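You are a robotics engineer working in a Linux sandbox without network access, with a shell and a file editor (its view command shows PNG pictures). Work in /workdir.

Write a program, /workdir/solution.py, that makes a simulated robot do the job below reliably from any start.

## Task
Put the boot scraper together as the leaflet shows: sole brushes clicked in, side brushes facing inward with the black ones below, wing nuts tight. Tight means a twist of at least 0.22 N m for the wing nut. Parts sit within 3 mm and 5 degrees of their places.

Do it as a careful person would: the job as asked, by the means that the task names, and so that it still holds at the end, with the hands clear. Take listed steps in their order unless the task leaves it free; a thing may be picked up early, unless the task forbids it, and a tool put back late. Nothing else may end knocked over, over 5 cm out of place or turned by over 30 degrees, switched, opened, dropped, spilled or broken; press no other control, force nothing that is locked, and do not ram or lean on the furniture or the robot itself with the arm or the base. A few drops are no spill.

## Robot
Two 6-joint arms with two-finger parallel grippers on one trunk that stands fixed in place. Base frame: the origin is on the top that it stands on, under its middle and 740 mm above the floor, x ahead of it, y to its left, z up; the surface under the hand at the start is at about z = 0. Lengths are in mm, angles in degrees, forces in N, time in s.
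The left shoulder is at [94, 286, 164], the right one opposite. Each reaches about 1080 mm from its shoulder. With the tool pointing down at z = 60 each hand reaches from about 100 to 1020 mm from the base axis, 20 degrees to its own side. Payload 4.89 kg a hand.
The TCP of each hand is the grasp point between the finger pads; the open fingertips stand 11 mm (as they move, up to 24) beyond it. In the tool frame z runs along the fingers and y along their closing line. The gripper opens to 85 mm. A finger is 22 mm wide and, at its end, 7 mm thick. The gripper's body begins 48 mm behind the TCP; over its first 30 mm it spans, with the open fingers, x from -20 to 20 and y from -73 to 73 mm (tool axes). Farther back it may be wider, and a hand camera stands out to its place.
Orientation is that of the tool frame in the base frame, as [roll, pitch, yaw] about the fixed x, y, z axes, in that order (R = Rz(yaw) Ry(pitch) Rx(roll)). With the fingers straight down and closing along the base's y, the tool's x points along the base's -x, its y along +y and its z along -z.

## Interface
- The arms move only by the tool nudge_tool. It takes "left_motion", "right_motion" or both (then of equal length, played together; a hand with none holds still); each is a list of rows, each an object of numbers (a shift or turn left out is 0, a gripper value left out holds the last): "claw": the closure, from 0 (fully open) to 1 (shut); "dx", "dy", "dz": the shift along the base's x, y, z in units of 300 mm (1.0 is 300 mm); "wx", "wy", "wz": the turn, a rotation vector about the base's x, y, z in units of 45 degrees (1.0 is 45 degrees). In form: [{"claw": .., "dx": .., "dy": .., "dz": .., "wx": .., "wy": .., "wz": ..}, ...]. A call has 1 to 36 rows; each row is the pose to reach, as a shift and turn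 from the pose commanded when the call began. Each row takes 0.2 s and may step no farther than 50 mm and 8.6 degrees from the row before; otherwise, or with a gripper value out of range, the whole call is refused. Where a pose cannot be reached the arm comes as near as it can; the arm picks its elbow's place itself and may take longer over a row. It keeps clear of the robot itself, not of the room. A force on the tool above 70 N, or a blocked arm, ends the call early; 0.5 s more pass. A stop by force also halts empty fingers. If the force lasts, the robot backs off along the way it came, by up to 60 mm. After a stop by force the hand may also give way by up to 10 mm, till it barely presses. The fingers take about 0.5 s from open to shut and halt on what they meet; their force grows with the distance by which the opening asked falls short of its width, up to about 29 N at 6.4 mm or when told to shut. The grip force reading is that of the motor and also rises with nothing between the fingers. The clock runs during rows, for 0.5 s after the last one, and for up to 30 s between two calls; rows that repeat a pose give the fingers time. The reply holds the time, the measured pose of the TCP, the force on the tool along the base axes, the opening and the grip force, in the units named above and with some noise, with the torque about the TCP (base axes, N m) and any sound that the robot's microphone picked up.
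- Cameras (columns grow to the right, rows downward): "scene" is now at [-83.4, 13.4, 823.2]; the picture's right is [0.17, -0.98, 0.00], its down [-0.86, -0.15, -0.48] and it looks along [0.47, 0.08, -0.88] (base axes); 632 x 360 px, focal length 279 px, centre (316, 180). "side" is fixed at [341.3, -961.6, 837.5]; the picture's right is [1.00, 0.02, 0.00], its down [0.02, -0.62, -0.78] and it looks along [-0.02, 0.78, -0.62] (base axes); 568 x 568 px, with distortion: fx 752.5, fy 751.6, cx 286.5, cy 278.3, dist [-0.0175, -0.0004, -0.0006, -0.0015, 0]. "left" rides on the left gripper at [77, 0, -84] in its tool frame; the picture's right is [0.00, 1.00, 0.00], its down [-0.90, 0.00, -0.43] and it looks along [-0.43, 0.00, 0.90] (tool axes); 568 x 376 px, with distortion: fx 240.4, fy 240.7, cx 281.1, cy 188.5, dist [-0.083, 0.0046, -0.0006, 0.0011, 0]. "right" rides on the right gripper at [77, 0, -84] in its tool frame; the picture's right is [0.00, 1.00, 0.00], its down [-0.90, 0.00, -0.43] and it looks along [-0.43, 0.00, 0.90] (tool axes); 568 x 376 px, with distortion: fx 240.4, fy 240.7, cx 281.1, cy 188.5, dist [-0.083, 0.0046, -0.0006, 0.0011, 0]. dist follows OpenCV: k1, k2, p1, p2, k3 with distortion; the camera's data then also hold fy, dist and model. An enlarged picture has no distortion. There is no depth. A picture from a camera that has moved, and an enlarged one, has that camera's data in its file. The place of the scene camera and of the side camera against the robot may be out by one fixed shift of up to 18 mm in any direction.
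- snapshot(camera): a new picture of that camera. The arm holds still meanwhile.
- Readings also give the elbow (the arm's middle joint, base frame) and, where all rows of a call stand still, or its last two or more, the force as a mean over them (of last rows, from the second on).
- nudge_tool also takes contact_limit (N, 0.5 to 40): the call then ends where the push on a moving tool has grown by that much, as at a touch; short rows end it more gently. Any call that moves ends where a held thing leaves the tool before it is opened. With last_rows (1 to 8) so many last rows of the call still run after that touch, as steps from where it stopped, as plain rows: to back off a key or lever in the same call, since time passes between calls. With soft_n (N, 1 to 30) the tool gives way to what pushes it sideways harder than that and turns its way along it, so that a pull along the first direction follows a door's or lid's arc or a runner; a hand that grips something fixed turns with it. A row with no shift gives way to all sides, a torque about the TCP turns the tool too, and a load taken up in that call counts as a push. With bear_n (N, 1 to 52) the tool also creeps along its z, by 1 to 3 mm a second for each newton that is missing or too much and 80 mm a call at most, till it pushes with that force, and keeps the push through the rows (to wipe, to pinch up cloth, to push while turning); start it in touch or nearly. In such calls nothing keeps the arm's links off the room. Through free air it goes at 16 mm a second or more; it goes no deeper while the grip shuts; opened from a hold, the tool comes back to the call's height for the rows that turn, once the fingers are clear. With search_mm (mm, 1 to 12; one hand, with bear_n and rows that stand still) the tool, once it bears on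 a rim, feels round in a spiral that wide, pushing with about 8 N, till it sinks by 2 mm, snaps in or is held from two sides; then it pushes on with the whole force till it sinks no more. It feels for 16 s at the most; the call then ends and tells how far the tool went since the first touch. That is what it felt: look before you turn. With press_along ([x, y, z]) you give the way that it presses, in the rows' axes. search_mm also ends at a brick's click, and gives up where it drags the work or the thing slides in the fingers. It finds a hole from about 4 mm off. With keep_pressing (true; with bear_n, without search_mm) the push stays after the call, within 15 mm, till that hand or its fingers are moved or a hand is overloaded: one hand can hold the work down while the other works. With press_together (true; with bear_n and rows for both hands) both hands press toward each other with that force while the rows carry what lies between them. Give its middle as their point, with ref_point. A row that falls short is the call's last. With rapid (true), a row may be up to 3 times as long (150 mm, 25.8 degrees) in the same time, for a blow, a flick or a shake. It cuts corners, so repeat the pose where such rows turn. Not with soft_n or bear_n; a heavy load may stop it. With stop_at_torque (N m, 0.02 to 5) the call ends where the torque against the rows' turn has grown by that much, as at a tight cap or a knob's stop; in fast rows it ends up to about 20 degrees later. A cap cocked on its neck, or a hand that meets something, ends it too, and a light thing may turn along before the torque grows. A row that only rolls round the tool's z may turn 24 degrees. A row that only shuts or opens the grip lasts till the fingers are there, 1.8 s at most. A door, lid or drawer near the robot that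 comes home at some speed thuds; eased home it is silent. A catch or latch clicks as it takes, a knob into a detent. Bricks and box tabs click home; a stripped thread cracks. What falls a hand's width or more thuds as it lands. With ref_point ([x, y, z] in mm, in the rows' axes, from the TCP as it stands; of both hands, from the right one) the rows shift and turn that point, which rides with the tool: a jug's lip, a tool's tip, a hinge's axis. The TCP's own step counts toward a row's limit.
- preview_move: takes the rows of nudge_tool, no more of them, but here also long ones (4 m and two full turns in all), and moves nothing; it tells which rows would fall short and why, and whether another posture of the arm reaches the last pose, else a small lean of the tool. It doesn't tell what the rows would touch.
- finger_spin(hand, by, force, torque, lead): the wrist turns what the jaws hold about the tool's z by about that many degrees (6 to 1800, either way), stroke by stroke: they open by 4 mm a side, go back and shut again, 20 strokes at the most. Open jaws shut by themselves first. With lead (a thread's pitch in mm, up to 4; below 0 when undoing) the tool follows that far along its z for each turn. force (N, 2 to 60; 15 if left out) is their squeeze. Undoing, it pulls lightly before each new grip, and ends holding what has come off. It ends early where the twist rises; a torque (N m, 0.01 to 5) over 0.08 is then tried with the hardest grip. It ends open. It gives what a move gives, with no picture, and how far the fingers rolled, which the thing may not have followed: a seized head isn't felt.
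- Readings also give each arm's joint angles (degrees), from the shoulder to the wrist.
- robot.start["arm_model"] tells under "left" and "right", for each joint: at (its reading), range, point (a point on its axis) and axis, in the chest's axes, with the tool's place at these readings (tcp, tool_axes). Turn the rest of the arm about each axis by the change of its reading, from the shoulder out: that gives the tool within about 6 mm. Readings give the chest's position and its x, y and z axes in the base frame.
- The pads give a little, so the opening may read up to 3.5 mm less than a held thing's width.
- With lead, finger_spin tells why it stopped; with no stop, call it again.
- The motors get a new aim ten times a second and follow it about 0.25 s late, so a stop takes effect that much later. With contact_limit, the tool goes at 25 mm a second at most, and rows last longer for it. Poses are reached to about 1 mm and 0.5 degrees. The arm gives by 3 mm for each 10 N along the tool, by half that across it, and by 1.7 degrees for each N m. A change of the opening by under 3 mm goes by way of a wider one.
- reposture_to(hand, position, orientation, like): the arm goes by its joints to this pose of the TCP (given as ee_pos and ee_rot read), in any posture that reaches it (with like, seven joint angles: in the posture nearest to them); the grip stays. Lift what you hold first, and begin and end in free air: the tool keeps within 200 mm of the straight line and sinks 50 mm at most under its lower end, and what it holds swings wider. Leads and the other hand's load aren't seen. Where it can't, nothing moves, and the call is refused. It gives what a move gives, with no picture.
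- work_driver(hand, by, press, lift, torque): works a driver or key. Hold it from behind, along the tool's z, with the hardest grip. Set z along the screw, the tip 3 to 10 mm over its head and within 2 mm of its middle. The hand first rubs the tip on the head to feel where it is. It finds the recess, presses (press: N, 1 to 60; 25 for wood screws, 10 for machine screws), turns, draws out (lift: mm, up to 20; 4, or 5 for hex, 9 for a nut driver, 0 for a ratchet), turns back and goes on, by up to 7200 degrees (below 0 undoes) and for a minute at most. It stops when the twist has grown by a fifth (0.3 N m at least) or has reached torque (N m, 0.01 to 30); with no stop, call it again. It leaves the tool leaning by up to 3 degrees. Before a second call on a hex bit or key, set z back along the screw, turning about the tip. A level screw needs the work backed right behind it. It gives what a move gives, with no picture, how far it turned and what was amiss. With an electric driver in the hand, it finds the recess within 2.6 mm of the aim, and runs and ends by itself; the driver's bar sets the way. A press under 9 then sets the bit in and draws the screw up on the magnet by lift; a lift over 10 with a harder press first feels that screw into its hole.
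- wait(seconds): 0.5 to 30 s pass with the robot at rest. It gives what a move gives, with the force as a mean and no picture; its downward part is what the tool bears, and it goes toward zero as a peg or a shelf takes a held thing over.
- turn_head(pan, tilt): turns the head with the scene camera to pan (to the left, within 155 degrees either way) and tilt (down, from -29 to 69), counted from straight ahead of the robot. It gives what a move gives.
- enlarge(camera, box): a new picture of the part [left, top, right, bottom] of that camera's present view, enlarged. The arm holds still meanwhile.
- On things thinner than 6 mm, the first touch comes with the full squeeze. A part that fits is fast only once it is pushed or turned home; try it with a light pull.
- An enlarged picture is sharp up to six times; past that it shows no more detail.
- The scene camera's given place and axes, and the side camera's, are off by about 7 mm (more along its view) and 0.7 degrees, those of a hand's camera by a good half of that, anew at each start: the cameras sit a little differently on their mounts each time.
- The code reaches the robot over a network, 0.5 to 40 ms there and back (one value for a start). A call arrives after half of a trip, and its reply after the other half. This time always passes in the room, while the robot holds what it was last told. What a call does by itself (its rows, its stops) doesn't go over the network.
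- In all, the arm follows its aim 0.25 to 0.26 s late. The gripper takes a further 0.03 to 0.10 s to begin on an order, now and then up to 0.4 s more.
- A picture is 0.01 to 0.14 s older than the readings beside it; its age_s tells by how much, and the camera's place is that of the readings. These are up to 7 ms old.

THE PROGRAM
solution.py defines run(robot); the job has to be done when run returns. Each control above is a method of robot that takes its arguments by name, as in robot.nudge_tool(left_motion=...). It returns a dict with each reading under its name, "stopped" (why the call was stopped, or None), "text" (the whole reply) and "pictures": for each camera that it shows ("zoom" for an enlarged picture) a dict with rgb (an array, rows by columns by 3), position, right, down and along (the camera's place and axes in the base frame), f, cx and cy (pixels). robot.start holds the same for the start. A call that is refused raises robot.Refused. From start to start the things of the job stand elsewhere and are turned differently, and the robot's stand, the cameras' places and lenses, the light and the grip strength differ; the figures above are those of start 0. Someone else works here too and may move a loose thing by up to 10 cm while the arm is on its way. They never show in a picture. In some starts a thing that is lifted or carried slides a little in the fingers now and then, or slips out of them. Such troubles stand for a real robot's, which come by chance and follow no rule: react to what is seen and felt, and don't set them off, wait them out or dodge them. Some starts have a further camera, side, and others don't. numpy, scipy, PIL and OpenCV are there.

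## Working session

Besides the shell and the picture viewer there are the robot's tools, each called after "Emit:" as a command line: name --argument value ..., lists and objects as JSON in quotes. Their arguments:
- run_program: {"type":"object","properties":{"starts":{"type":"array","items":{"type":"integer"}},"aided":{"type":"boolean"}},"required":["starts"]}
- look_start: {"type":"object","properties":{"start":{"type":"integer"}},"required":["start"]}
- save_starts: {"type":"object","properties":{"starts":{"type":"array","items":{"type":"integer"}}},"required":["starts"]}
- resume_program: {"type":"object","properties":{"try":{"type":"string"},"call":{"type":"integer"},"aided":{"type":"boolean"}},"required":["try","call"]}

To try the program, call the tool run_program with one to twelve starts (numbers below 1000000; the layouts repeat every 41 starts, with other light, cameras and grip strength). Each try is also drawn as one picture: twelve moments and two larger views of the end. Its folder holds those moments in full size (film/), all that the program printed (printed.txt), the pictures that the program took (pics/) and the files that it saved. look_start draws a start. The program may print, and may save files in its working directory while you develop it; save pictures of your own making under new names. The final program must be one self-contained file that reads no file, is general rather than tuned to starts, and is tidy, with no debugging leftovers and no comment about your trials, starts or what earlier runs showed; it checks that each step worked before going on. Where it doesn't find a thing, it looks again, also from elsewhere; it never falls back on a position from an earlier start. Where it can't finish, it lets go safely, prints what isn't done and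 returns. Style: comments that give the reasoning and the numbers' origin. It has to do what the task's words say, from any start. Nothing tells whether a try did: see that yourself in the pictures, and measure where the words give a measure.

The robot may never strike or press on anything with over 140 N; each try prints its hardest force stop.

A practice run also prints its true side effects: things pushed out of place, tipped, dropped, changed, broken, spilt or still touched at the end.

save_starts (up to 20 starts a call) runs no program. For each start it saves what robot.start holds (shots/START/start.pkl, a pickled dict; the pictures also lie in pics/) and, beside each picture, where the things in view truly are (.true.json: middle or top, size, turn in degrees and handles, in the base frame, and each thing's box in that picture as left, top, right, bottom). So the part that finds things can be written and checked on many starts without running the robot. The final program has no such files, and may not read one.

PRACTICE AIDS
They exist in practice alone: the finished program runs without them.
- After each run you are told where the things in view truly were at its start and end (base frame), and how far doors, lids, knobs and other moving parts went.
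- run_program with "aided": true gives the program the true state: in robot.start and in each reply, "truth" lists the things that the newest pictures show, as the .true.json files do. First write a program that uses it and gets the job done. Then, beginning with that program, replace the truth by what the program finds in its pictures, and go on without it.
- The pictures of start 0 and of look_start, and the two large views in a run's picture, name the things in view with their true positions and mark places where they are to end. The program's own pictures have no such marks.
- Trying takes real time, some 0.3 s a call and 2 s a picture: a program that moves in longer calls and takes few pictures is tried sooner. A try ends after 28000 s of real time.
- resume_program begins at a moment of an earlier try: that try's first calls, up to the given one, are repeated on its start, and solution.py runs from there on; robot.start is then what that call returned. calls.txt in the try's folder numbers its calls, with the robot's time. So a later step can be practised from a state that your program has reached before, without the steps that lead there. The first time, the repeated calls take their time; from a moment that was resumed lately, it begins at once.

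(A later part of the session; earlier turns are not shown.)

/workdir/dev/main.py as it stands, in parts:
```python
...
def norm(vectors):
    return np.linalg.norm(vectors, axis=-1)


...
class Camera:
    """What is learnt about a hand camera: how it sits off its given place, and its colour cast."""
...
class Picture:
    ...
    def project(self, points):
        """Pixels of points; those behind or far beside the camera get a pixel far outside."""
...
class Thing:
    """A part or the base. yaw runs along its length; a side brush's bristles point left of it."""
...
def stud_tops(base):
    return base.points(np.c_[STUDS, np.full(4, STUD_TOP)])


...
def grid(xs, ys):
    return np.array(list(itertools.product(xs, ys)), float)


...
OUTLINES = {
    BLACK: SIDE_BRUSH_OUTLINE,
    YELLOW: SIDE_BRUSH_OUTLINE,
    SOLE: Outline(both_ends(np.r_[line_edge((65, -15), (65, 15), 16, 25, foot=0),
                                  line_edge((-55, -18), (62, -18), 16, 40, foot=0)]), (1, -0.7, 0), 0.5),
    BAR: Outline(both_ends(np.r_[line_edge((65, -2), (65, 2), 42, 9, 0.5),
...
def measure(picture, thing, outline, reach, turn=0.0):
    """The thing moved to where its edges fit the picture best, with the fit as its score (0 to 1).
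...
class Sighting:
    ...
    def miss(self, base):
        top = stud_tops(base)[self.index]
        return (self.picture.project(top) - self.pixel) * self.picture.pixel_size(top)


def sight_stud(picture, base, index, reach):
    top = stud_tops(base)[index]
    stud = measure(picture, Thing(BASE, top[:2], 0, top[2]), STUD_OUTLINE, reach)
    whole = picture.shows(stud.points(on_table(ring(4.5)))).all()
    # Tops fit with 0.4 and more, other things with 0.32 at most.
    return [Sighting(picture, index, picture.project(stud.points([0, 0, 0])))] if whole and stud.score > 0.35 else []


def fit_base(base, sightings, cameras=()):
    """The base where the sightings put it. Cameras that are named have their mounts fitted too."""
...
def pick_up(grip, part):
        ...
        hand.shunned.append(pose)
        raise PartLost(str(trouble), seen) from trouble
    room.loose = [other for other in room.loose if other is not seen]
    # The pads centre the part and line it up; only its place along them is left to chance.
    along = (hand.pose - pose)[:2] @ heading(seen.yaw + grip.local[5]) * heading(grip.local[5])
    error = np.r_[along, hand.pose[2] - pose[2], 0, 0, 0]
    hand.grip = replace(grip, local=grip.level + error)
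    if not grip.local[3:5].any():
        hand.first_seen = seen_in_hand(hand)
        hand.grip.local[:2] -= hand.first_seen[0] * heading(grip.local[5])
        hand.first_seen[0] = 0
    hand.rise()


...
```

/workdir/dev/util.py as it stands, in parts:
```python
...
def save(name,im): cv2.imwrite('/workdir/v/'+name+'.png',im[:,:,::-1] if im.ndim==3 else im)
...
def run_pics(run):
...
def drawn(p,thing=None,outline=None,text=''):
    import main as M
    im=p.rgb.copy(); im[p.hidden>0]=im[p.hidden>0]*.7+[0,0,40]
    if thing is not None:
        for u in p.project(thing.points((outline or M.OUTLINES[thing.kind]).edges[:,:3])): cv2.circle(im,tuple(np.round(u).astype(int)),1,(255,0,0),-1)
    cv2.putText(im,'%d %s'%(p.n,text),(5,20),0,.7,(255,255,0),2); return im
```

```bash
cd /workdir/runs; for s in 1 2 3 4 5 6 7 8; do tail -1 018_start$s/log.txt; done; for s in 1 3; do echo == $s; head -16 018_start$s/log.txt | cut -c1-150; done; echo == 2; head -42 018_start2/log.txt | cut -c1-150;  echo == 5; head -24 018_start5/log.txt | cut -c1-150; echo == 8; sed -n 9,22p 018_start8/log.txt | cut -c1-150
```

```text
 414   497 END cpu 96.29 real 718.12 pics 192
 636   950 END cpu 235.84 real 1235.43 pics 353
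 415   510 END cpu 94.69 real 700.07 pics 193
 706  1140 END cpu 66.82 real 1450.39 pics 139
 270   455 END cpu 52.88 real 626.55 pics 125
 677  1115 END cpu 79.75 real 1301.63 pics 181
 760  1148 END cpu 99.77 real 1331.72 pics 254
 303   483 END cpu 101.72 real 677.04 pics 150
== 1
  66    58 calibrate False [277.7 275.6] 265.43 0.22 true-est [1.3 0.4] dz -0.2 yaw -0.4 tilt 0
 108    96 calibrate True [277.8 275.7] 265.33 0.08 true-est [1.2 0.3] dz -0.1 yaw -0.3 tilt 0
 108    96 survey [736. 736.] 11 [] 15
 108    96 PULL [277.8 275.7]
 108    96 PICK left yellow side brush [316.8 104.4] local [ 0.  -1.7 31.4  8.   0.   0. ] open 66 cost 48.14
 111   124   inspect [-1.1 -0.8] -0.07 true-est [0.4 0.4] dz 0.0 yaw 0.3 tilt 0
 120   151 PUT [120.  130.3]
 120   151   pulled [277.8 275.7]
 120   151 PULL [277.8 275.7]
 124   156   base [-0.1 -0.1] 0.03 true-est [1.3 0.5] dz -0.1 yaw -0.4 tilt 0
 133   169   base [0.1 0.1] -0.03 true-est [1.1 0.4] dz -0.1 yaw -0.3 tilt 0
 133   169   pulled [277.9 275.6]
 133   169 PULL [277.9 275.6]
 137   172   base [-0.2 -0.1] 0.02 true-est [1.3 0.5] dz -0.1 yaw -0.4 tilt 0
 147   186   base [0.4 0.3] -0.25 true-est [1.4 0.5] dz -0.1 yaw -0.1 tilt 0
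 147   186   pulled [278.6 273.5]
== 3
  69    67 calibrate False [308.7 377.9] 272.19 -0.33 true-est [0.3 0.1] dz 0.3 yaw -0.2 tilt 0
 111   113 calibrate True [308.6 378. ] 272.17 0.16 true-est [0.4 0. ] dz -0.2 yaw -0.2 tilt 0
 111   113 survey [736. 836.] 11 [] 15
 111   113 PULL [308.6 378. ]
 111   113 PICK left black side brush [275.3 553.8] local [ 0.  -3.2 31.5 15.   0.   0. ] open 66 cost 40.01
 114   138   inspect [0.8 4.9] 0.27 true-est [1.  0.7] dz 0.0 yaw -0.0 tilt 0
 124   169 PUT [169.9  81. ]
 124   169   pulled [308.6 378. ]
 124   169 PULL [308.6 378. ]
 128   173   base [-0.5 -0. ] 0.03 true-est [0.8 0. ] dz -0.2 yaw -0.2 tilt 0
 137   186   base [-0.2  0.1] 0.02 true-est [ 1.6 -0.4] dz -0.2 yaw -0.2 tilt 0
 137   186   pulled [308.4 378.4]
 137   186 PULL [308.4 378.4]
 141   189   base [0. 0.] 0.04 true-est [ 1.6 -0.4] dz -0.2 yaw -0.3 tilt 0
 152   204   base [ 0.  -0.6] 0.14 true-est [1.6 0.3] dz -0.2 yaw 0.6 tilt 0
 152   204   pulled [308.4 378.7]
== 2
  67    58 calibrate True [315.1  82.2] 270.24 0.85 true-est [0.9 0.8] dz -0.9 yaw 0.8 tilt 0
  67    58 survey [740. 536.] 8 [] 15
  67    58 PICK left sole brush [ 359.4 -258.9] local [ 0.  0. 28.  0.  0.  0.] open 52 cost 20.60
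  70    87   inspect [ 4.  -5.2] 1.47 true-est [0.7 1. ] dz 0.0 yaw 0.1 tilt 0
  75    94   in hand [ 0.11 -0.25 -0.31  0.42] w 35.90 true-est [0.6 0. ] dz -0.0 yaw 0.0 tilt 0
  81   100   base [-0.1 -0.1] 0.02 true-est [1.  0.8] dz -0.9 yaw 0.7 tilt 0
  83   107   in hand [-1.06  0.08  0.07  0.49] w 35.90 true-est [0.  0.4] dz -0.4 yaw -0.4 tilt 0
  83   107 TROUBLE in line_up : the sole brush has slid in the fingers
  89   128 PUT [146.    5.9]
  89   128 PICK left sole brush [146.    5.9] local [ 0.  0. 28.  0.  0.  0.] open 52 cost 0.00
  92   134   inspect [-0.2 -0.8] -0.24 true-est [ 0.9 -0.2] dz 0.0 yaw 0.5 tilt 0
 105   147   in hand [0.62 1.22 0.5  0.41] w 36.10 true-est [1.9 0.2] dz 0.0 yaw 0.3 tilt 0
 111   154   base [0.1 0.1] 0.00 true-est [0.9 0.7] dz -0.9 yaw 0.7 tilt 0
 114   161   in hand [-0.33 -0.52 -0.6   0.48] w 36.10 true-est [ 1.1 -0.2] dz -0.6 yaw -0.2 tilt 0
 114   161 TROUBLE in line_up : the sole brush has slid in the fingers
 115   165    ! [] stopped in row 13 (left hand): the held thing left the tool; the commanded pose is now the measured one
 115   165 TROUBLE in recover : the sole brush has slipped out of the fingers
 115   165 search sole brush [337.7  49.9]
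 155   216   known [(249, 439, 0.98), (407, 65, 0.22)]
 155   216 PICK right sole brush [248.8 438.5] local [-15.   0.  28.   0.   0.   0.] open 52 cost 15.00
 159   230   inspect [-0.8 -2.5] 0.55 true-est [1.4 1.3] dz 0.0 yaw -0.0 tilt 0
 164   238   in hand [ 1.17 -1.56 -0.26  0.44] w 35.50 true-est [1.3 0.1] dz 0.0 yaw -0.2 tilt 0
 171   260 PUT [144.4  79.8]
 171   260 PICK right sole brush [144.4  79.8] local [ 0.  0. 28.  0.  0.  0.] open 52 cost 0.00
 174   266   inspect [ 0.7 -0.6] -0.22 true-est [0.7 1.1] dz 0.0 yaw 0.0 tilt 0
 188   280   in hand [ 0.2  -1.17 -0.5   0.41] w 35.80 true-est [ 0.7 -0.1] dz 0.0 yaw -0.2 tilt 0
 194   286   base [ 0.2 -0.2] 0.05 true-est [0.7 0.9] dz -0.9 yaw 0.7 tilt 0
 196   293   in hand [ 0.06 -1.67  0.05  0.54] w 35.80 true-est [ 0.5 -0. ] dz 0.3 yaw -0.4 tilt 1
 201   301    ! ['heard: snap'] None
 203   303   click True -0.95
 205   307 FITTED sole brush (-31, 21)
 205   307 PICK left sole brush [406.8  65.5] local [-30.   0.  28.   0.   0.   0.] open 52 cost 62.94
 210   324 TROUBLE in inspect : the sole brush is not where it was
 212   328 search sole brush [406.8  65.5]
 252   380   known [(404, 111, 0.44)]
 252   380 PICK left sole brush [403.7 111.4] local [-30.   0.  28.   0.   0.   0.] open 52 cost 59.82
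 257   396 TROUBLE in inspect : the sole brush is not where it was
 259   400 search sole brush [403.7 111.4]
 297   448   known []
 297   448 search sole brush None
 323   486   known []
 323   486 search sole brush None
== 5
  70    62 calibrate False [352.7 284.3] 270.51 0.30 true-est [ 1.3 -0.3] dz -0.3 yaw -0.5 tilt 0
 115   107 calibrate True [352.7 284.2] 270.34 0.42 true-est [ 1.3 -0.2] dz -0.4 yaw -0.3 tilt 0
 115   107 survey [736. 736.] 10 [] 15
 115   107 PICK left sole brush [288.9 -80.3] local [ 0.  0. 28.  0.  0.  0.] open 43 cost 40.70
 118   133   inspect [ 0.5 -0.1] 0.30 true-est [ 0.6 -0.6] dz 0.0 yaw -0.0 tilt 0
 123   140   in hand [ 0.17  0.22 -0.69  0.38] w 36.00 true-est [ 0.6 -0.5] dz 0.0 yaw -0.2 tilt 0
 128   146   base [0.3 0.3] -0.07 true-est [ 1.  -0.5] dz -0.4 yaw -0.3 tilt 0
 130   153   in hand [-0.25  0.2  -0.55  0.5 ] w 36.00 true-est [0.5 0.2] dz -0.2 yaw -0.4 tilt 0
 138   162    ! ['heard: snap'] None
 140   165    ! ['heard: pop'] stopped in row 6 (left hand): the force on the tool changed by as much as was asked; the commanded pose now lies on the
 141   166    ! ['heard: snap'] None
 141   166   click False -0.32
 141   166 TROUBLE in fit : the sole brush did not go home
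 142   170    ! ['heard: pop'] None
 147   188 PUT [170.7 180.9]
 147   188 PICK left sole brush [170.7 180.9] local [ 0.  0. 28.  0.  0.  0.] open 52 cost 0.00
 150   194   inspect [-0.2  1.1] -0.03 true-est [-0.9 -0.5] dz 0.0 yaw 0.2 tilt 0
 155   201   in hand [-0.58 -0.14 -0.48  0.42] w 35.90 true-est [-0.9 -0.2] dz 0.0 yaw 0.2 tilt 0
 160   208   base [-0.3  0.2] 0.12 true-est [ 1.3 -0.8] dz -0.4 yaw -0.4 tilt 0
 162   214   in hand [-1.22 -0.28 -0.52  0.49] w 35.90 true-est [ 0.2 -0.5] dz -0.2 yaw -0.5 tilt 0
 162   214 TROUBLE in line_up : the sole brush has slid in the fingers
 168   236 PUT [169.9 181.3]
 168   236 PICK left sole brush [169.9 181.3] local [ 0.  0. 28.  0.  0.  0.] open 52 cost 0.00
 171   242   inspect [-0.5  0.1] -0.09 true-est [-0.4 -0.6] dz 0.0 yaw 0.3 tilt 0
== 8
  99   136   base [ 0.  -0.2] -0.00 true-est [0.1 1.8] dz -0.1 yaw 0.5 tilt 0
 101   142   in hand [-0.47 -0.5  -0.41  0.46] w 35.80 true-est [0.3 0. ] dz -0.6 yaw 0.4 tilt 0
 104   147    ! ['heard: snap'] None
 107   152   click True -0.10
 109   157 FITTED sole brush (-31, 21)
 109   157 PICK left sole brush [410.8 503. ] local [  0.    7.5  36.5 -30.    0.    0. ] open 43 cost 71.44
 114   173   inspect [-4.2  8. ] -0.27 true-est [-1.5  5.7] dz 0.0 yaw 1.0 tilt 0
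 119   179 TROUBLE in pick_up : the hand met something
 121   183 search sole brush [406.6 510.9]
 124   186   known [(407, 506, 0.61)]
 124   186 PICK left sole brush [407.3 506.1] local [  0.    7.5  36.5 -30.    0.  180. ] open 43 cost 87.35
 128   200   inspect [ 0.4 -0.6] -0.40 true-est [-0.8  0.4] dz 0.0 yaw 0.4 tilt 0
 130   204 TROUBLE in pick_up : the hand met something
 132   209 search sole brush [407.7 505.5]
```

```bash
cd /workdir/runs; awk '$1>=125 && $1<=131 || $1>=138 && $1<=145' 018_start1/all.txt | cut -c1-200; echo; awk '$1>=131 && $1<=141' 018_start5/all.txt | cut -c1-200; echo; awk '$1>=113 && $1<=119 || $1>=128 && $1<=130' 018_start8/all.txt | cut -c1-200; echo;  awk '$1>=114 && $1<=116' 018_start2/all.txt | cut -c1-200; grep -B6 -A6 "slipped out" 018_start4/all.txt | cut -c1-200
```

```text
   125 159.6 l r9 {'contact_limit': 7.0} [334.8, 176.1, 130.3] [-179.8, 0.0, -180.0] F [0.8, -0.9, 0.2] M [-0.02, 0.04, -0.01] w 30.7  
   126 162.8 l r10 {'contact_limit': 7.0} [335.0, 175.6, 76.7] [-179.8, 0.0, -180.0] F [0.2, -0.6, 0.1] M [0.03, 0.01, 0.0] w 30.7  
   127 163.7 l r1  [335.0, 175.9, 76.7] [-179.9, 0.0, -180.0] F [0.3, 1.6, 0.7] M [-0.01, 0.03, 0.01] w 7.6  
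   128 165.0 l r14 {'contact_limit': 25} [335.2, 175.8, 76.7] [179.7, -0.4, -179.8] F [-1.2, 2.3, 1.1] M [0.05, 0.07, 0.01] w 7.6 stopped in row 4 (left hand): the force on the tool changed by as much
   129 165.9 l r1  [335.1, 175.8, 76.7] [-179.9, -0.1, -179.8] F [0.1, 0.2, 0.1] M [0.01, 0.0, -0.04] w 30.3  
   130 168.8 l r12  [334.6, 175.9, 180.1] [-179.9, 0.0, -179.8] F [0.0, -0.1, -0.8] M [-0.03, 0.0, 0.0] w 30.3  
   138 175.7 l r9 {'contact_limit': 7.0} [334.1, 175.4, 130.2] [-179.6, 0.3, 179.7] F [0.2, -1.7, 0.3] M [-0.02, -0.01, 0.03] w 30.3  
   139 178.9 l r10 {'contact_limit': 7.0} [335.0, 174.9, 76.0] [-179.5, 0.3, 179.7] F [0.6, -0.2, 0.0] M [-0.01, -0.04, -0.03] w 30.3  
   140 179.6 l r1  [334.9, 175.9, 76.1] [-179.9, -0.1, -179.8] F [-0.5, -0.3, 0.3] M [0.0, 0.02, 0.01] w 30.3  
   141 180.8 l r1  [334.8, 176.1, 76.3] [-180.0, -0.1, -179.8] F [0.9, 0.7, 1.7] M [0.11, -0.03, 0.05] w 7.3  
   142 182.1 l r14 {'contact_limit': 25} [335.3, 173.8, 76.0] [-179.8, -0.2, -179.7] F [1.7, -6.1, -0.5] M [-0.12, -0.03, 0.05] w 7.3 stopped in row 4 (left hand): the force on the tool changed by as 
   143 183.4 l r1  [335.3, 173.8, 76.0] [-179.8, -0.2, -179.7] F [0.0, -0.9, -0.1] M [-0.01, 0.05, 0.01] w 30.2  
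   144 186.4 l r12  [334.2, 176.1, 181.0] [-179.8, -0.1, -179.7] F [-0.2, 0.3, -0.3] M [0.0, 0.01, 0.0] w 30.2  

   131 154.3 l r4 {'contact_limit': 7.0} [374.2, 315.6, 51.5] [179.9, 0.1, -179.6] F [-0.7, -0.3, -1.1] M [-0.04, -0.01, 0.01] w 36.0  
   132 155.1 l r1  [373.5, 316.4, 51.1] [179.9, 0.1, -179.6] F [0.5, 0.6, 0.0] M [0.03, -0.01, -0.03] w 36.0  
   133 155.8 l r1  [372.8, 316.1, 52.0] [-179.8, -0.3, 179.9] F [0.7, -0.4, -0.4] M [-0.01, 0.05, -0.01] w 36.0  
   134 156.6 l r1  [373.3, 315.0, 51.6] [179.9, 0.1, -179.6] F [0.5, -1.0, -0.4] M [0.03, -0.03, 0.01] w 36.0  
   135 157.3 l r1  [374.2, 315.5, 51.5] [179.9, 0.1, -179.6] F [-0.1, 0.2, -0.6] M [0.01, -0.03, -0.05] w 36.0  
   136 158.1 l r1  [373.1, 315.1, 51.3] [179.9, 0.1, -179.6] F [1.0, -0.1, -0.3] M [-0.04, -0.03, 0.01] w 36.0  
   137 159.8 l r6 {'bear_n': 2} [372.9, 315.5, 48.2] [179.9, 0.1, -179.6] F [0.1, 1.0, -0.4] M [0.0, -0.01, 0.01] w 36.0  
   138 161.6 l r6 {'bear_n': 5} [373.0, 315.2, 41.2] [180.0, 0.1, -179.6] F [-0.5, 0.3, 3.0] M [0.0, 0.01, 0.29] w 36.0  ['heard: snap']
 138   162    ! ['heard: snap'] None
   139 163.3 l r6 {'bear_n': 10} [373.0, 315.2, 41.2] [180.0, 0.1, -179.6] F [-2.5, -0.8, 8.9] M [-0.05, 0.07, 0.25] w 36.0  
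   140 165.1 l r10 {'contact_limit': 2.5} [372.9, 315.2, 41.1] [180.0, 0.1, -179.7] F [0.3, 0.6, 0.5] M [0.0, 0.0, -0.04] w 36.0 stopped in row 6 (left hand): the force on the tool changed by as much 
 140   165    ! ['heard: pop'] stopped in row 6 (left hand): the force on the tool changed by as much as was asked; the commanded pose now lies on the row's line, as far along as the tool got
   141 166.4 l r4 {'bear_n': 5} [373.0, 315.2, 41.2] [180.0, 0.1, -179.7] F [-2.3, 0.2, 5.8] M [0.0, 0.02, -0.02] w 36.0  ['heard: snap']
 141   166    ! ['heard: snap'] None
 141   166   click False -0.32
 141   166 TROUBLE in fit : the sole brush did not go home

   113 172.9 l r12 {'contact_limit': 7.0} [411.3, 494.0, 107.0] [-150.1, -0.2, -10.7] F [0.0, -1.0, 0.7] M [0.04, -0.02, -0.01] w 43.5  
 114   173   inspect [-4.2  8. ] -0.27 true-est [-1.5  5.7] dz 0.0 yaw 1.0 tilt 0
   115 175.4 l r8 {'contact_limit': 7.0} [407.0, 501.3, 77.4] [-150.1, -0.2, -11.2] F [1.2, -0.2, 0.1] M [0.01, 0.02, 0.03] w 43.5  
   116 176.2 l r1  [406.4, 503.1, 76.6] [-150.1, -0.2, -11.2] F [0.8, -0.5, 0.5] M [-0.02, 0.04, 0.0] w 43.5  
   117 176.9 l r1  [404.0, 503.2, 77.6] [-149.7, 0.0, -10.7] F [0.5, -0.1, -0.8] M [0.0, -0.01, 0.0] w 43.5  
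   118 177.6 l r1  [405.0, 503.7, 76.7] [-150.4, 0.2, -10.7] F [-0.9, -0.4, -0.6] M [-0.01, -0.01, 0.0] w 43.5  
   119 178.8 l r8 {'contact_limit': 7.0} [405.8, 503.4, 68.1] [-150.4, 0.2, -10.7] F [0.5, -0.1, 0.6] M [0.02, -0.02, 0.01] w 43.2 stopped in row 2 (left hand): the force on the tool changed by as muc
 119   179 TROUBLE in pick_up : the hand met something
 128   200   inspect [ 0.4 -0.6] -0.40 true-est [-0.8  0.4] dz 0.0 yaw 0.4 tilt 0
   129 202.3 l r7 {'contact_limit': 7.0} [405.8, 498.7, 75.2] [150.4, -0.2, 168.8] F [-0.2, 0.8, -0.1] M [0.02, -0.02, -0.02] w 43.4  
   130 204.5 l r8 {'contact_limit': 7.0} [406.8, 498.9, 45.6] [150.4, -0.2, 168.8] F [-1.1, -0.7, 0.8] M [-0.04, -0.02, 0.02] w 43.4 stopped in row 6 (left hand): the force on the tool changed by as m
 130   204 TROUBLE in pick_up : the hand met something

 114   161   in hand [-0.33 -0.52 -0.6   0.48] w 36.10 true-est [ 1.1 -0.2] dz -0.6 yaw -0.2 tilt 0
 114   161 TROUBLE in line_up : the sole brush has slid in the fingers
   115 165.1 l r13  [337.2, 49.9, 180.0] [-179.8, 0.3, -179.8] F [-0.2, 0.2, 0.0] M [0.0, 0.02, 0.0] w 0.0 stopped in row 13 (left hand): the held thing left the tool; the commanded pose is now the me
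 115   165    ! [] stopped in row 13 (left hand): the held thing left the tool; the commanded pose is now the measured one
 115   165 TROUBLE in recover : the sole brush has slipped out of the fingers
 115   165 search sole brush [337.7  49.9]
   116 166.5 l r4  [391.8, 49.5, 322.9] [-179.9, -12.8, -179.8] F [-0.6, -0.5, -0.3] M [-0.01, -0.01, -0.02] w 0.0  
   112 175.6 l r7 {'contact_limit': 7.0} [193.4, 7.8, 67.8] [-179.9, -0.1, 134.9] F [0.0, -0.1, 0.2] M [0.0, -0.02, -0.01] w 52.7  
   113 178.2 l r8 {'contact_limit': 7.0} [193.6, 7.5, 27.6] [-179.9, -0.1, 134.9] F [1.0, 0.9, -0.3] M [0.02, 0.02, -0.02] w 52.7  
   114 179.6 l r1  [193.6, 7.4, 27.9] [-180.0, 0.1, 134.9] F [-0.2, 0.4, -0.1] M [-0.01, -0.02, -0.01] w 36.0  
 115   180   in hand [ 0.72  0.11 -0.17  0.38] w 36.00 true-est [0.3 0. ] dz 0.0 yaw 0.1 tilt 0
   116 183.1 l r14  [192.8, 7.6, 145.4] [-179.8, 0.5, 135.0] F [-0.5, -0.2, -0.3] M [-0.03, 0.02, -0.01] w 0.3 stopped in row 14 (left hand): the held thing left the tool; the commanded pose is now th
 116   183    ! [] stopped in row 14 (left hand): the held thing left the tool; the commanded pose is now the measured one
 116   183 TROUBLE in pick_up : the sole brush has slipped out of the fingers
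   117 184.0 l r1  [192.9, 7.7, 144.3] [-179.8, 0.5, 134.9] F [0.2, 0.2, 0.7] M [-0.02, 0.01, -0.01] w 8.3  
   118 186.1 l r8  [193.2, 7.7, 179.7] [-179.8, 0.5, 134.9] F [0.0, -0.2, 0.9] M [-0.02, 0.03, 0.01] w 8.3  
 118   186 search sole brush [193.5   6.9]
   119 189.4 l r13  [309.3, 320.1, 619.4] [180.0, 0.0, 179.9] F [0.4, 0.1, 0.1] M [0.0, 0.01, -0.01] w 8.3  
   120 192.1 r r10  [249.0, 7.0, 319.9] [-179.9, -12.9, -179.8] F [0.2, 0.1, -0.3] M [-0.03, -0.03, -0.01] w 85.2  
 122   192   known [(199, 13, 0.58)]
```

```bash
cd /workdir/runs; for s in 4 6 7; do echo == $s; grep -vE "PICK|inspect|FITTED|snap|  base|click True" 018_start$s/log.txt | cut -c1-190 | sed 's/true-est/te/; s/  */ /g'; done
```

```text
== 4
 69 58 calibrate True [324.3 279.8] 269.86 -0.25 te [0.7 0.2] dz 0.3 yaw 0.1 tilt 0
 69 58 survey [740. 736.] 12 [] 15
 76 94 in hand [ 0.34 -0.17 -0.26 0.38] w 36.00 te [-0.4 -0.1] dz -0.0 yaw 0.1 tilt 0
 83 106 in hand [-0.72 -0.44 -0.52 0.47] w 36.00 te [-0.2 0.4] dz -0.5 yaw 0.0 tilt 0
 108 167 PUT [194.7 5.3]
 115 180 in hand [ 0.72 0.11 -0.17 0.38] w 36.00 te [0.3 0. ] dz 0.0 yaw 0.1 tilt 0
 116 183 ! [] stopped in row 14 (left hand): the held thing left the tool; the commanded pose is now the measured one
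 116 183 TROUBLE in pick_up : the sole brush has slipped out of the fingers
 118 186 search sole brush [193.5 6.9]
 122 192 known [(199, 13, 0.58)]
 132 212 in hand [ 0.22 0.16 -0.21 0.37] w 36.10 te [1.4 0.4] dz 0.0 yaw -0.6 tilt 0
 140 224 in hand [-0.5 0.08 -0.57 0.56] w 36.10 te [0.5 0.3] dz 0.5 yaw -0.1 tilt 1
 159 256 in hand [0.04 0.11 0. 0.51] w 11.70 te [0.9 0.3] dz -0.0 yaw -0.2 tilt 0
 167 267 in hand [-0.16 0.04 -0.12 0.56] w 11.70 te [0.7 0.5] dz 0.3 yaw 0.5 tilt 0
 172 276 slide True 1.15 calls 3 xy [-0.2 -0.3]
 181 295 in hand [-0.37 -0.42 0. 0.56] w 16.60 te [ 0.7 -0.4] dz 0.0 yaw 0.0 tilt 1
 188 304 in hand [ 2.03 -0.33 0. 0.51] w 16.60 te [1.6 0.4] dz 2.2 yaw 0.0 tilt 0
 195 323 ! [] stopped in row 2 (right hand): it sank and bears again, or is held from two sides; the commanded pose is now the measured one
 195 323 search: ['the right tool went since the first touch: [-0.7, -0.1, -55.0]', 'stopped in row 2 (right hand): it sank and bears again, or is held from two sides; the commanded pos
 195 323 thread True 52.10 calls 4
 204 341 in hand [-0.58 -0.21 0. 0.57] w 16.90 te [0.5 0.2] dz 0.0 yaw 0.0 tilt 0
 212 351 in hand [-0.33 -0.08 0. 0.51] w 16.90 te [0.6 0.1] dz 0.1 yaw 0.0 tilt 0
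 216 361 thread True 56.80 calls 3
 231 405 PUT [469.6 281. ]
 239 419 in hand [-0.17 -0.42 0. 0.56] w 17.00 te [0.3 0.2] dz 0.0 yaw 0.0 tilt 0
 247 427 in hand [ 0.5 -0.46 0. 0.49] w 17.00 te [ 0.3 -0.1] dz -0.3 yaw 0.0 tilt 0
 254 441 thread True 54.10 calls 6
 270 483 PUT [470.9 281.4]
 279 502 in hand [-0.71 0.13 0. 0.58] w 16.30 te [-0.6 0.2] dz 0.0 yaw 0.0 tilt 0
 284 512 in hand [0.42 0.13 0. 0.57] w 16.30 te [ 1. -0.] dz 0.3 yaw 0.0 tilt 0
 288 522 thread True 56.50 calls 3
 299 546 in hand [-0.08 -0.61 0.02 0.85] w 53.40 te [-0.2 0.4] dz 0.0 yaw 0.5 tilt 0
 308 556 in hand [ 0.19 -0.75 -0.07 0.86] w 53.40 te [0.4 0.1] dz 0.2 yaw 0.3 tilt 1
 321 578 slide True 0.25 calls 8 xy [-0.3 -0.7]
 332 596 in hand [-0.27 -0.44 -0.18 0.86] w 52.60 te [ 0. -0.3] dz -0.0 yaw 0.2 tilt 1
 341 606 in hand [ 0. -0.31 -0.11 0.88] w 52.60 te [-0.1 0.1] dz 0.3 yaw 0.3 tilt 1
 368 650 slide True 0.35 calls 24 xy [0.3 0.5]
 378 669 in hand [-0.06 -0.58 -0.09 0.87] w 52.70 te [-0.1 0. ] dz -0.0 yaw 0.6 tilt 0
 387 678 in hand [-0.44 -0.72 -0.14 0.85] w 52.70 te [ 0.2 -0.1] dz 0.2 yaw 0.5 tilt 0
 395 693 slide True 0.95 calls 5 xy [-0.2 0.5]
 404 710 in hand [ 0.33 -0.33 0. 0.87] w 53.30 te [ 0.2 -0.3] dz 0.0 yaw 0.4 tilt 1
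 413 720 in hand [-0.08 0.06 0.02 0.85] w 53.30 te [0.1 0. ] dz -0.1 yaw 0.6 tilt 1
 421 734 slide True 1.25 calls 6 xy [ 0.4 -0.4]
 435 756 in hand [ 0.67 -0.92 1.53 0.42] w 16.80 te [ 0.2 -0.3] dz 0.5 yaw 0.4 tilt 1
 440 764 in hand [-0.21 -0.75 0. 0.4 ] w 16.80 te [ 0.3 -0.1] dz 0.6 yaw 0.3 tilt 1
 445 773 start nut True 6.25
 529 877 tight 9.92 0.57
 539 896 in hand [ 0.38 -0.75 -0.14 0.42] w 16.70 te [0.3 0.4] dz -0.5 yaw -0.1 tilt 0
 545 905 in hand [ 0.71 -0.92 0.84 0.28] w 16.70 te [ 0.5 -0.4] dz -0.2 yaw 0.1 tilt 0
 549 913 start nut True 6.35
 620 1006 tight 10.24 0.38
 630 1027 in hand [ 0.25 -1. -0.42 0.44] w 16.90 te [ 0.6 -0.6] dz 0.5 yaw -0.7 tilt 0
 635 1036 in hand [-0.71 -0.38 -4.04 0.29] w 16.90 te [ 0.2 -0. ] dz 0.2 yaw -5.8 tilt 0
 640 1044 start nut True 5.95
 704 1136 tight 11.68 0.44
 706 1140 ENOUGH
 706 1140 END cpu 66.82 real 1450.39 pics 139
== 6
 67 61 calibrate False [296.1 68.8] 270.48 0.47 te [ 0.9 -0.8] dz -0.5 yaw -0.5 tilt 0
 110 103 calibrate True [296.1 68.5] 270.47 -0.14 te [ 0.9 -0.5] dz 0.1 yaw -0.5 tilt 0
 110 103 survey [736. 536.] 12 [] 15
 122 144 in hand [-0.78 -0.83 0.14 0.36] w 36.20 te [-0.9 -0.2] dz 0.0 yaw 0.1 tilt 0
 129 157 in hand [-0.92 -0.2 0.43 0.54] w 36.20 te [-0.6 0.3] dz -0.5 yaw -0.5 tilt 0
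 152 216 PUT [145.5 -18.5]
 159 229 in hand [-0.42 -0.61 -0.19 0.37] w 35.90 te [-0.4 0.2] dz 0.0 yaw 0.3 tilt 0
 166 242 in hand [-1.31 -0.64 0.1 0.51] w 35.90 te [ 0.4 -0.2] dz -0.1 yaw 0.2 tilt 0
 166 242 TROUBLE in line_up : the sole brush has slid in the fingers
 172 264 PUT [120.1 105.7]
 181 278 in hand [-1.75 0.06 -0.19 0.4 ] w 36.00 te [-1.5 0.2] dz 0.0 yaw -0.0 tilt 0
 189 292 in hand [-0.97 -0.92 -0.26 0.51] w 36.00 te [0.4 0.1] dz 0.1 yaw 0.3 tilt 0
 209 322 in hand [ 0.02 -0.33 -0.04 0.55] w 11.80 te [0.4 0.1] dz 0.0 yaw -0.1 tilt 1
 216 332 in hand [ 0.16 -0.38 0.27 0.48] w 11.80 te [0.4 0.2] dz 0.1 yaw -0.5 tilt 1
 221 342 slide True 0.94 calls 3 xy [-0.1 -0.3]
 230 360 in hand [-0.26 0.04 0. 0.56] w 16.70 te [0.5 0.5] dz 0.0 yaw 0.0 tilt 0
 237 371 in hand [ 0.91 -0.15 0. 0.56] w 16.30 te [ 0.6 -0.2] dz 0.9 yaw 0.0 tilt 0
 243 383 thread True 54.40 calls 5
 252 402 TROUBLE in pick_up : the fingers did not close on the sleeve
 254 406 search sleeve [488.3 -96.4]
 257 408 known [(231, 421, 1.0), (400, 304, 1.0), (411, -128, 0.99)]
 269 430 in hand [ 0.28 -0.23 0. 0.68] w 18.20 te [ 1. -0.5] dz 0.0 yaw 0.0 tilt 0
 276 440 in hand [ 0.16 -0.13 0. 0.59] w 18.20 te [-0.1 0.3] dz 0.2 yaw 0.0 tilt 0
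 282 456 ! [] stopped in row 2 (right hand): it sank and bears again, or is held from two sides; the commanded pose is now the measured one
 282 456 search: ['the right tool went since the first touch: [-0.2, -0.7, -56.2]', 'stopped in row 2 (right hand): it sank and bears again, or is held from two sides; the commanded pos
 282 456 thread True 52.40 calls 3
 291 474 in hand [ 0.02 -0.09 0. 0.63] w 16.80 te [0.7 0.2] dz 0.0 yaw 0.0 tilt 0
 297 483 in hand [0.59 0.1 0. 0.52] w 16.80 te [0.4 0.5] dz 0.0 yaw 0.0 tilt 0
 303 496 thread True 55.10 calls 5
 316 518 in hand [-0.92 -0.15 0. 0.6 ] w 16.80 te [-0.5 0.3] dz -0.0 yaw 0.0 tilt 0
 322 526 in hand [ 0.75 -0.05 0. 0.58] w 16.80 te [1.1 0.4] dz 0.3 yaw 0.0 tilt 0
 328 539 thread True 54.20 calls 5
 337 558 in hand [-0.14 -0.03 0.3 0.88] w 53.10 te [-0.1 0.1] dz -0.0 yaw 0.2 tilt 1
 346 568 in hand [ 0.42 -0.27 0.27 0.88] w 53.10 te [ 0.8 -0.8] dz 0.2 yaw -0.2 tilt 1
 355 585 slide True 0.14 calls 5 xy [-0.4 0.2]
 364 604 in hand [-0.39 -0.06 -0.02 0.87] w 52.80 te [-0.2 -0.2] dz 0.0 yaw 0.1 tilt 0
 374 618 in hand [-6.22 0.36 -0.02 0.67] w 52.80 te [0.4 0.3] dz -4.8 yaw 0.4 tilt 0
 374 618 TROUBLE in line_up : the black side brush has slid in the fingers
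 380 638 PUT [119.5 106.2]
 387 650 in hand [-0.19 -0.03 -0.2 0.85] w 53.20 te [0.7 0.4] dz 0.0 yaw -0.3 tilt 0
 396 661 in hand [ 0.14 -0.11 -0.16 0.89] w 53.20 te [0.3 0.1] dz 0.5 yaw 0.2 tilt 0
 406 683 slide True 0.14 calls 9 xy [-0.7 0.3]
 418 706 in hand [-0.36 -0. 0.11 0.88] w 52.70 te [-0.1 0.6] dz -0.0 yaw 0.5 tilt 0
 427 715 in hand [-0.14 0. 0.11 0.86] w 52.70 te [-0.1 0.3] dz 0.3 yaw 0.4 tilt 0
 434 728 slide True 0.14 calls 5 xy [-0.1 -0.7]
 448 752 in hand [-0.25 -0.08 0.07 0.89] w 52.60 te [0.7 0. ] dz 0.0 yaw 0.4 tilt 1
 457 762 in hand [-1.28 0.11 0.09 0.74] w 52.60 te [1. 0.5] dz -2.5 yaw -0.4 tilt 0
 457 762 TROUBLE in line_up : the yellow side brush has slid in the fingers
 463 782 PUT [294.6 280. ]
 470 794 in hand [-0.36 -0.25 -0.27 0.89] w 53.20 te [ 0.4 -0. ] dz -0.0 yaw -0.1 tilt 0
 479 803 in hand [-0.5 -0.47 -0.2 0.86] w 53.20 te [ 0.2 -0.1] dz -0.2 yaw -0.6 tilt 0
 486 816 slide True 0.34 calls 6 xy [0.6 0.2]
 497 837 in hand [-0.26 -0.25 0.42 0.41] w 16.80 te [ 0.4 -0.3] dz -0.5 yaw -0.5 tilt 0
 502 848 in hand [-0.3 -0.04 0.42 0.37] w 16.80 te [0.1 0.1] dz -0.7 yaw -0.5 tilt 0
 507 856 start nut True 6.14
 572 943 tight 10.40 0.52
 582 963 in hand [-0.38 -0.37 0.28 0.34] w 16.80 te [-0. 0.1] dz -0.5 yaw -0.9 tilt 0
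 588 972 in hand [-0.25 -0.38 0.28 0.37] w 16.80 te [0.3 0.2] dz -0.3 yaw -0.8 tilt 0
 593 980 start nut True 6.54
 657 1068 tight 11.36 0.68
 666 1085 in hand [-0.21 0.12 0.42 0.44] w 16.90 te [0.3 0.4] dz -0.5 yaw -0.7 tilt 0
 671 1094 in hand [-1.13 -0.54 1.67 0.32] w 16.90 te [-0.5 -0.2] dz -0.3 yaw 0.1 tilt 0
 671 1094 TROUBLE in line_up : the wing nut has slid in the fingers
 677 1115 PUT [119.7 106.1]
 677 1115 ENOUGH
 677 1115 END cpu 79.75 real 1301.63 pics 181
== 7
 74 60 calibrate False [242.1 84. ] 345.04 0.20 te [-0.1 1. ] dz -0.2 yaw -0.0 tilt 0
 121 104 calibrate True [242. 83.9] 344.84 0.11 te [0. 1.1] dz -0.1 yaw 0.2 tilt 0
 121 104 survey [736. 536.] 9 [] 15
 121 104 PULL [242. 83.9]
 133 143 pulled [243.6 82.3]
 133 143 PULL [243.6 82.3]
 148 163 pulled [248.1 78.4]
 148 163 PULL [248.1 78.4]
 163 182 pulled [249.6 77.1]
 163 182 PULL [249.6 77.1]
 176 200 pulled [251.1 75.7]
 187 218 in hand [-1.61 -1.33 -0.41 0.36] w 36.30 te [-1.4 0.1] dz 0.0 yaw 0.2 tilt 0
 196 232 in hand [-1. -0.64 -0.95 0.5 ] w 36.30 te [-0.1 -0. ] dz -0.1 yaw 0.4 tilt 0
 212 263 TROUBLE in pick_up : the sole brush needs another grip
 229 305 PUT [ 144.7 -118. ]
 236 318 in hand [-1.78 -0.39 0. 0.39] w 36.00 te [-1.1 0.3] dz 0.0 yaw -0.2 tilt 0
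 243 330 in hand [-0.56 -0.17 0.17 0.53] w 36.00 te [-0.1 -0.3] dz -0.1 yaw -0.6 tilt 0
 259 357 in hand [-0.36 -0.47 0.02 0.57] w 12.20 te [-0.4 -0.3] dz 0.0 yaw 0.0 tilt 0
 266 368 in hand [-0.11 -0.71 0.06 0.52] w 12.20 te [ 0.4 -0.2] dz 0.1 yaw 0.3 tilt 0
 272 378 slide True 1.19 calls 3 xy [-0.2 0.6]
 281 397 in hand [-0. -0.58 0. 0.56] w 18.20 te [-0.4 -0.4] dz 0.0 yaw 0.0 tilt 0
 287 406 in hand [-0.33 -0.75 0. 0.58] w 18.20 te [0.4 0. ] dz 0.2 yaw 0.0 tilt 0
 294 420 thread True 55.10 calls 5
 306 441 in hand [-0.17 -0.54 0. 0.54] w 16.80 te [0.3 0.2] dz 0.0 yaw 0.0 tilt 0
 312 450 in hand [-0.29 -0.5 0. 0.53] w 16.80 te [-0.4 -0.4] dz -0.4 yaw 0.0 tilt 0
 320 464 thread True 54.60 calls 5
 334 491 in hand [-0.23 -0.1 0. 0.61] w 17.90 te [0.1 0.4] dz 0.0 yaw 0.0 tilt 1
 341 500 in hand [-0.45 -0.08 0. 0.61] w 17.90 te [ 0. -0.5] dz -0.1 yaw 0.0 tilt 0
 351 516 thread True 54.80 calls 5
 361 537 in hand [-0.27 -0.15 0. 0.65] w 17.80 te [ 0.3 -0. ] dz -0.0 yaw 0.0 tilt 0
 368 548 in hand [ 0.18 -0.12 0. 0.57] w 17.80 te [ 0.2 -0.3] dz -0.2 yaw 0.0 tilt 0
 374 560 thread True 54.80 calls 5
 383 577 in hand [ 0.17 0.03 -0.16 0.88] w 52.70 te [ 0.1 -0.1] dz 0.0 yaw -0.6 tilt 0
 393 589 in hand [-0.53 -0.28 -0.18 0.86] w 52.70 te [-0.2 -0.1] dz 0.2 yaw -0.4 tilt 0
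 400 605 slide True 1.39 calls 5 xy [0.3 0.8]
 411 626 in hand [ 0.58 -0.25 -0.16 0.9 ] w 52.60 te [ 0.8 -0.4] dz 0.0 yaw -0.2 tilt 0
 420 638 in hand [-0.58 -0.31 -0.11 0.87] w 52.60 te [-0.6 -0.1] dz -0.4 yaw 0.3 tilt 0
 428 654 slide True -0.11 calls 6 xy [-0. -0.1]
 430 658 PULL [250.9 75.8]
 442 676 pulled [251.9 74.9]
 452 692 in hand [-0.03 -0.22 0.14 0.89] w 52.70 te [ 0.6 -0. ] dz -0.0 yaw 0.5 tilt 0
 463 703 in hand [0.08 0. 0.09 0.85] w 52.70 te [ 0. -0.] dz 0.4 yaw 0.5 tilt 0
 472 717 slide True 0.09 calls 5 xy [ 0.5 -0.6]
 481 735 in hand [-0. -0.53 -0.14 0.87] w 52.80 te [0.4 0.4] dz 0.0 yaw 0.4 tilt 0
 490 745 in hand [-0.33 0.08 -0.09 0.86] w 52.80 te [-0.4 -0.3] dz -0.3 yaw -0.3 tilt 0
 499 760 slide True -0.11 calls 6 xy [0.1 0.2]
 511 780 in hand [0. 0.25 0. 0.4 ] w 17.00 te [ 0. -0.1] dz -0.5 yaw 0.7 tilt 0
 517 788 in hand [0.29 0.08 0.14 0.29] w 17.00 te [ 0.2 -0.1] dz 0.3 yaw 0.5 tilt 1
 521 796 start nut True 5.99
 584 881 tight 9.76 0.40
 593 899 in hand [-0.5 -0.34 0.98 0.38] w 16.80 te [0.1 0.5] dz -0.5 yaw -0.4 tilt 0
 598 907 in hand [-0.21 0.08 1.12 0.34] w 17.30 te [0.3 0.5] dz -1.4 yaw 0.4 tilt 3
 600 911 start nut False 7.79
 600 911 TROUBLE in fit : the wing nut did not go home
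 607 934 PUT [295.9 230.9]
 617 953 in hand [-0.29 -0.33 0. 0.36] w 16.60 te [ 0.2 -0.2] dz -0.5 yaw -1.4 tilt 0
 622 958 TROUBLE in locate_base : the studs are not where they were
 627 977 PUT [295.5 230.6]
 666 1023 in hand [-0.21 -0.25 0. 0.35] w 16.80 te [ 0.2 -0.3] dz -0.5 yaw -1.1 tilt 0
 671 1028 TROUBLE in locate_base : the studs are not where they were
 676 1045 PUT [294.9 232.2]
 720 1098 in hand [-0.04 -0.54 0.56 0.41] w 16.90 te [ 0.5 -0.2] dz 0.5 yaw 1.1 tilt 1
 725 1102 TROUBLE in locate_base : the studs are not where they were
 730 1119 PUT [293.8 230.4]
 760 1148 ENOUGH
 760 1148 END cpu 99.77 real 1331.72 pics 254
```

```bash
cd /workdir/dev; cat > t15.py <<'EOF'
from util import *
import main as M,sys
np.set_printoptions(precision=2,suppress=True,linewidth=190)
for s in (1,2,3,4,5,6,7,8):
    P=[p for p in run_pics('018_start%d'%s) if p.tag=='calibrate' and p.meta['how']=='zoom']
    cut=[i for i in range(1,len(P)) if P[i].meta['side']=='right' and P[i-1].meta['side']=='left']
    for Q in np.split(np.array(P),cut):
        cams={'left':M.Camera(),'right':M.Camera()}; ways=[[],[]]
        for p in Q:
            p.camera=cams[p.meta['side']]; i=np.argmin(M.norm(p.project(M.stud_tops(p.base))-[284,188]))
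            for t in (0,1): ways[t]+=M.sight_stud(p,M.replace(p.base,yaw=p.base.yaw+180*t),3-i if t else i,12)
        t=int(len(ways[1])>len(ways[0])); S=ways[t]
        b=M.fit_base(M.replace(p.base,yaw=p.base.yaw+180*t),S,list(cams.values()))
        e=np.array([M.norm(o.miss(b)) for o in S])
        print(s,len(Q),[len(w) for w in ways],[sum(o.picture.camera is c for o in S) for c in cams.values()],np.percentile(e,[50,80,100]),'z%.2f yaw %.2f'%(b.z,b.yaw),cams['left'].mount,cams['right'].mount)
P=run_pics('018_start7'); ims=[]
for p in P:
    if p.tag=='locate_base' and (594<=p.n<=597 or 618<=p.n<=622) and p.meta['how']=='zoom':
        i=np.argmin(M.norm(p.project(M.stud_tops(p.base))-[284,188])); top=M.stud_tops(p.base)[i]
        m=M.measure(p,M.Thing(M.BASE,top[:2],0,top[2]),M.STUD_OUTLINE,4); ims.append(drawn(p,m,M.STUD_OUTLINE,'%.2f %s'%(m.score,m.xy-top[:2])))
P=run_pics('018_start4')
for p in P:
    if p.tag=='seen_in_hand' and p.held.kind is M.NUT:
        m=M.measure(p,p.held,M.OUTLINES[p.held.kind],(5,3),8); ims.append(drawn(p,m))
save('a',grid(ims[:12],3,(520,344)))
EOF
python t15.py
```

```text
1 22 [1, 13] [5, 8] [0.06 0.16 0.45] z0.39 yaw 265.41 [-6.41 -1.74 -0.87  0.02 -0.21 -0.04] [-2.59  2.51 -1.26  0.07  0.   -0.04]
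1 24 [24, 0] [11, 13] [0.15 0.21 0.73] z0.06 yaw 265.35 [-6.39 -1.3  -0.43  0.13 -0.16  0.13] [-2.56  2.56 -0.9   0.12 -0.04 -0.02]
2 24 [0, 15] [8, 7] [0.14 0.21 0.35] z0.76 yaw 270.25 [-5.15 -0.4   3.96 -0.07 -0.15  0.32] [ 1.12 -2.93 -3.34 -0.08 -0.25  0.21]
3 24 [0, 14] [6, 8] [0.1  0.22 0.42] z-0.42 yaw 272.16 [-2.43 -0.41 14.04 -0.08  0.02  0.45] [-0.36  2.3   8.65 -0.06 -0.28  0.53]
3 22 [22, 0] [10, 12] [0.08 0.11 0.24] z0.17 yaw 272.18 [-3.16 -0.91 12.85 -0.24  0.14  0.47] [-1.02  2.25  8.16 -0.12 -0.1   0.52]
4 25 [1, 16] [8, 8] [0.14 0.23 0.46] z-0.22 yaw 269.86 [-3.21 -2.35 -2.18 -0.25 -0.37  0.06] [ 2.49 -1.78 -2.73 -0.25 -0.34  0.39]
5 25 [2, 16] [7, 9] [0.12 0.14 0.92] z0.39 yaw 270.64 [-1.38 -1.48 -1.82  0.07  0.01 -0.81] [ 1.24 -1.54 -6.   -0.14  0.71 -0.85]
5 25 [25, 0] [12, 13] [0.16 0.21 0.62] z0.38 yaw 270.32 [-1.09 -1.32 -1.76  0.06 -0.08 -0.52] [ 1.22 -1.17 -5.95 -0.04  0.63 -0.55]
6 22 [1, 15] [9, 6] [0.07 0.15 0.72] z0.46 yaw 270.44 [ 1.41  0.82 -8.71 -0.17 -0.08 -0.3 ] [-1.95  0.22 -0.21 -0.34  0.23 -0.49]
6 23 [23, 0] [12, 11] [0.22 0.32 0.72] z-0.16 yaw 270.45 [ 1.19  1.01 -7.98 -0.08 -0.   -0.25] [-1.91 -0.48  0.23 -0.4   0.25 -0.51]
7 28 [0, 15] [6, 9] [0.07 0.1  0.19] z0.23 yaw 345.07 [ 2.75 -1.14 -3.44 -0.38 -0.3  -0.26] [ 1.65  0.12  3.16 -0.37  0.23 -0.25]
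7 27 [27, 0] [14, 13] [0.15 0.26 0.45] z0.10 yaw 344.86 [ 0.84 -0.75 -3.22 -0.27 -0.   -0.08] [ 1.73  0.21  3.43 -0.3   0.14 -0.09]
8 28 [28, 0] [14, 14] [0.16 0.27 0.42] z0.14 yaw 6.47 [-2.13  3.91 -1.01 -0.71  0.08  0.16] [-1.42  1.38  4.57  0.06 -0.31  0.35]
```

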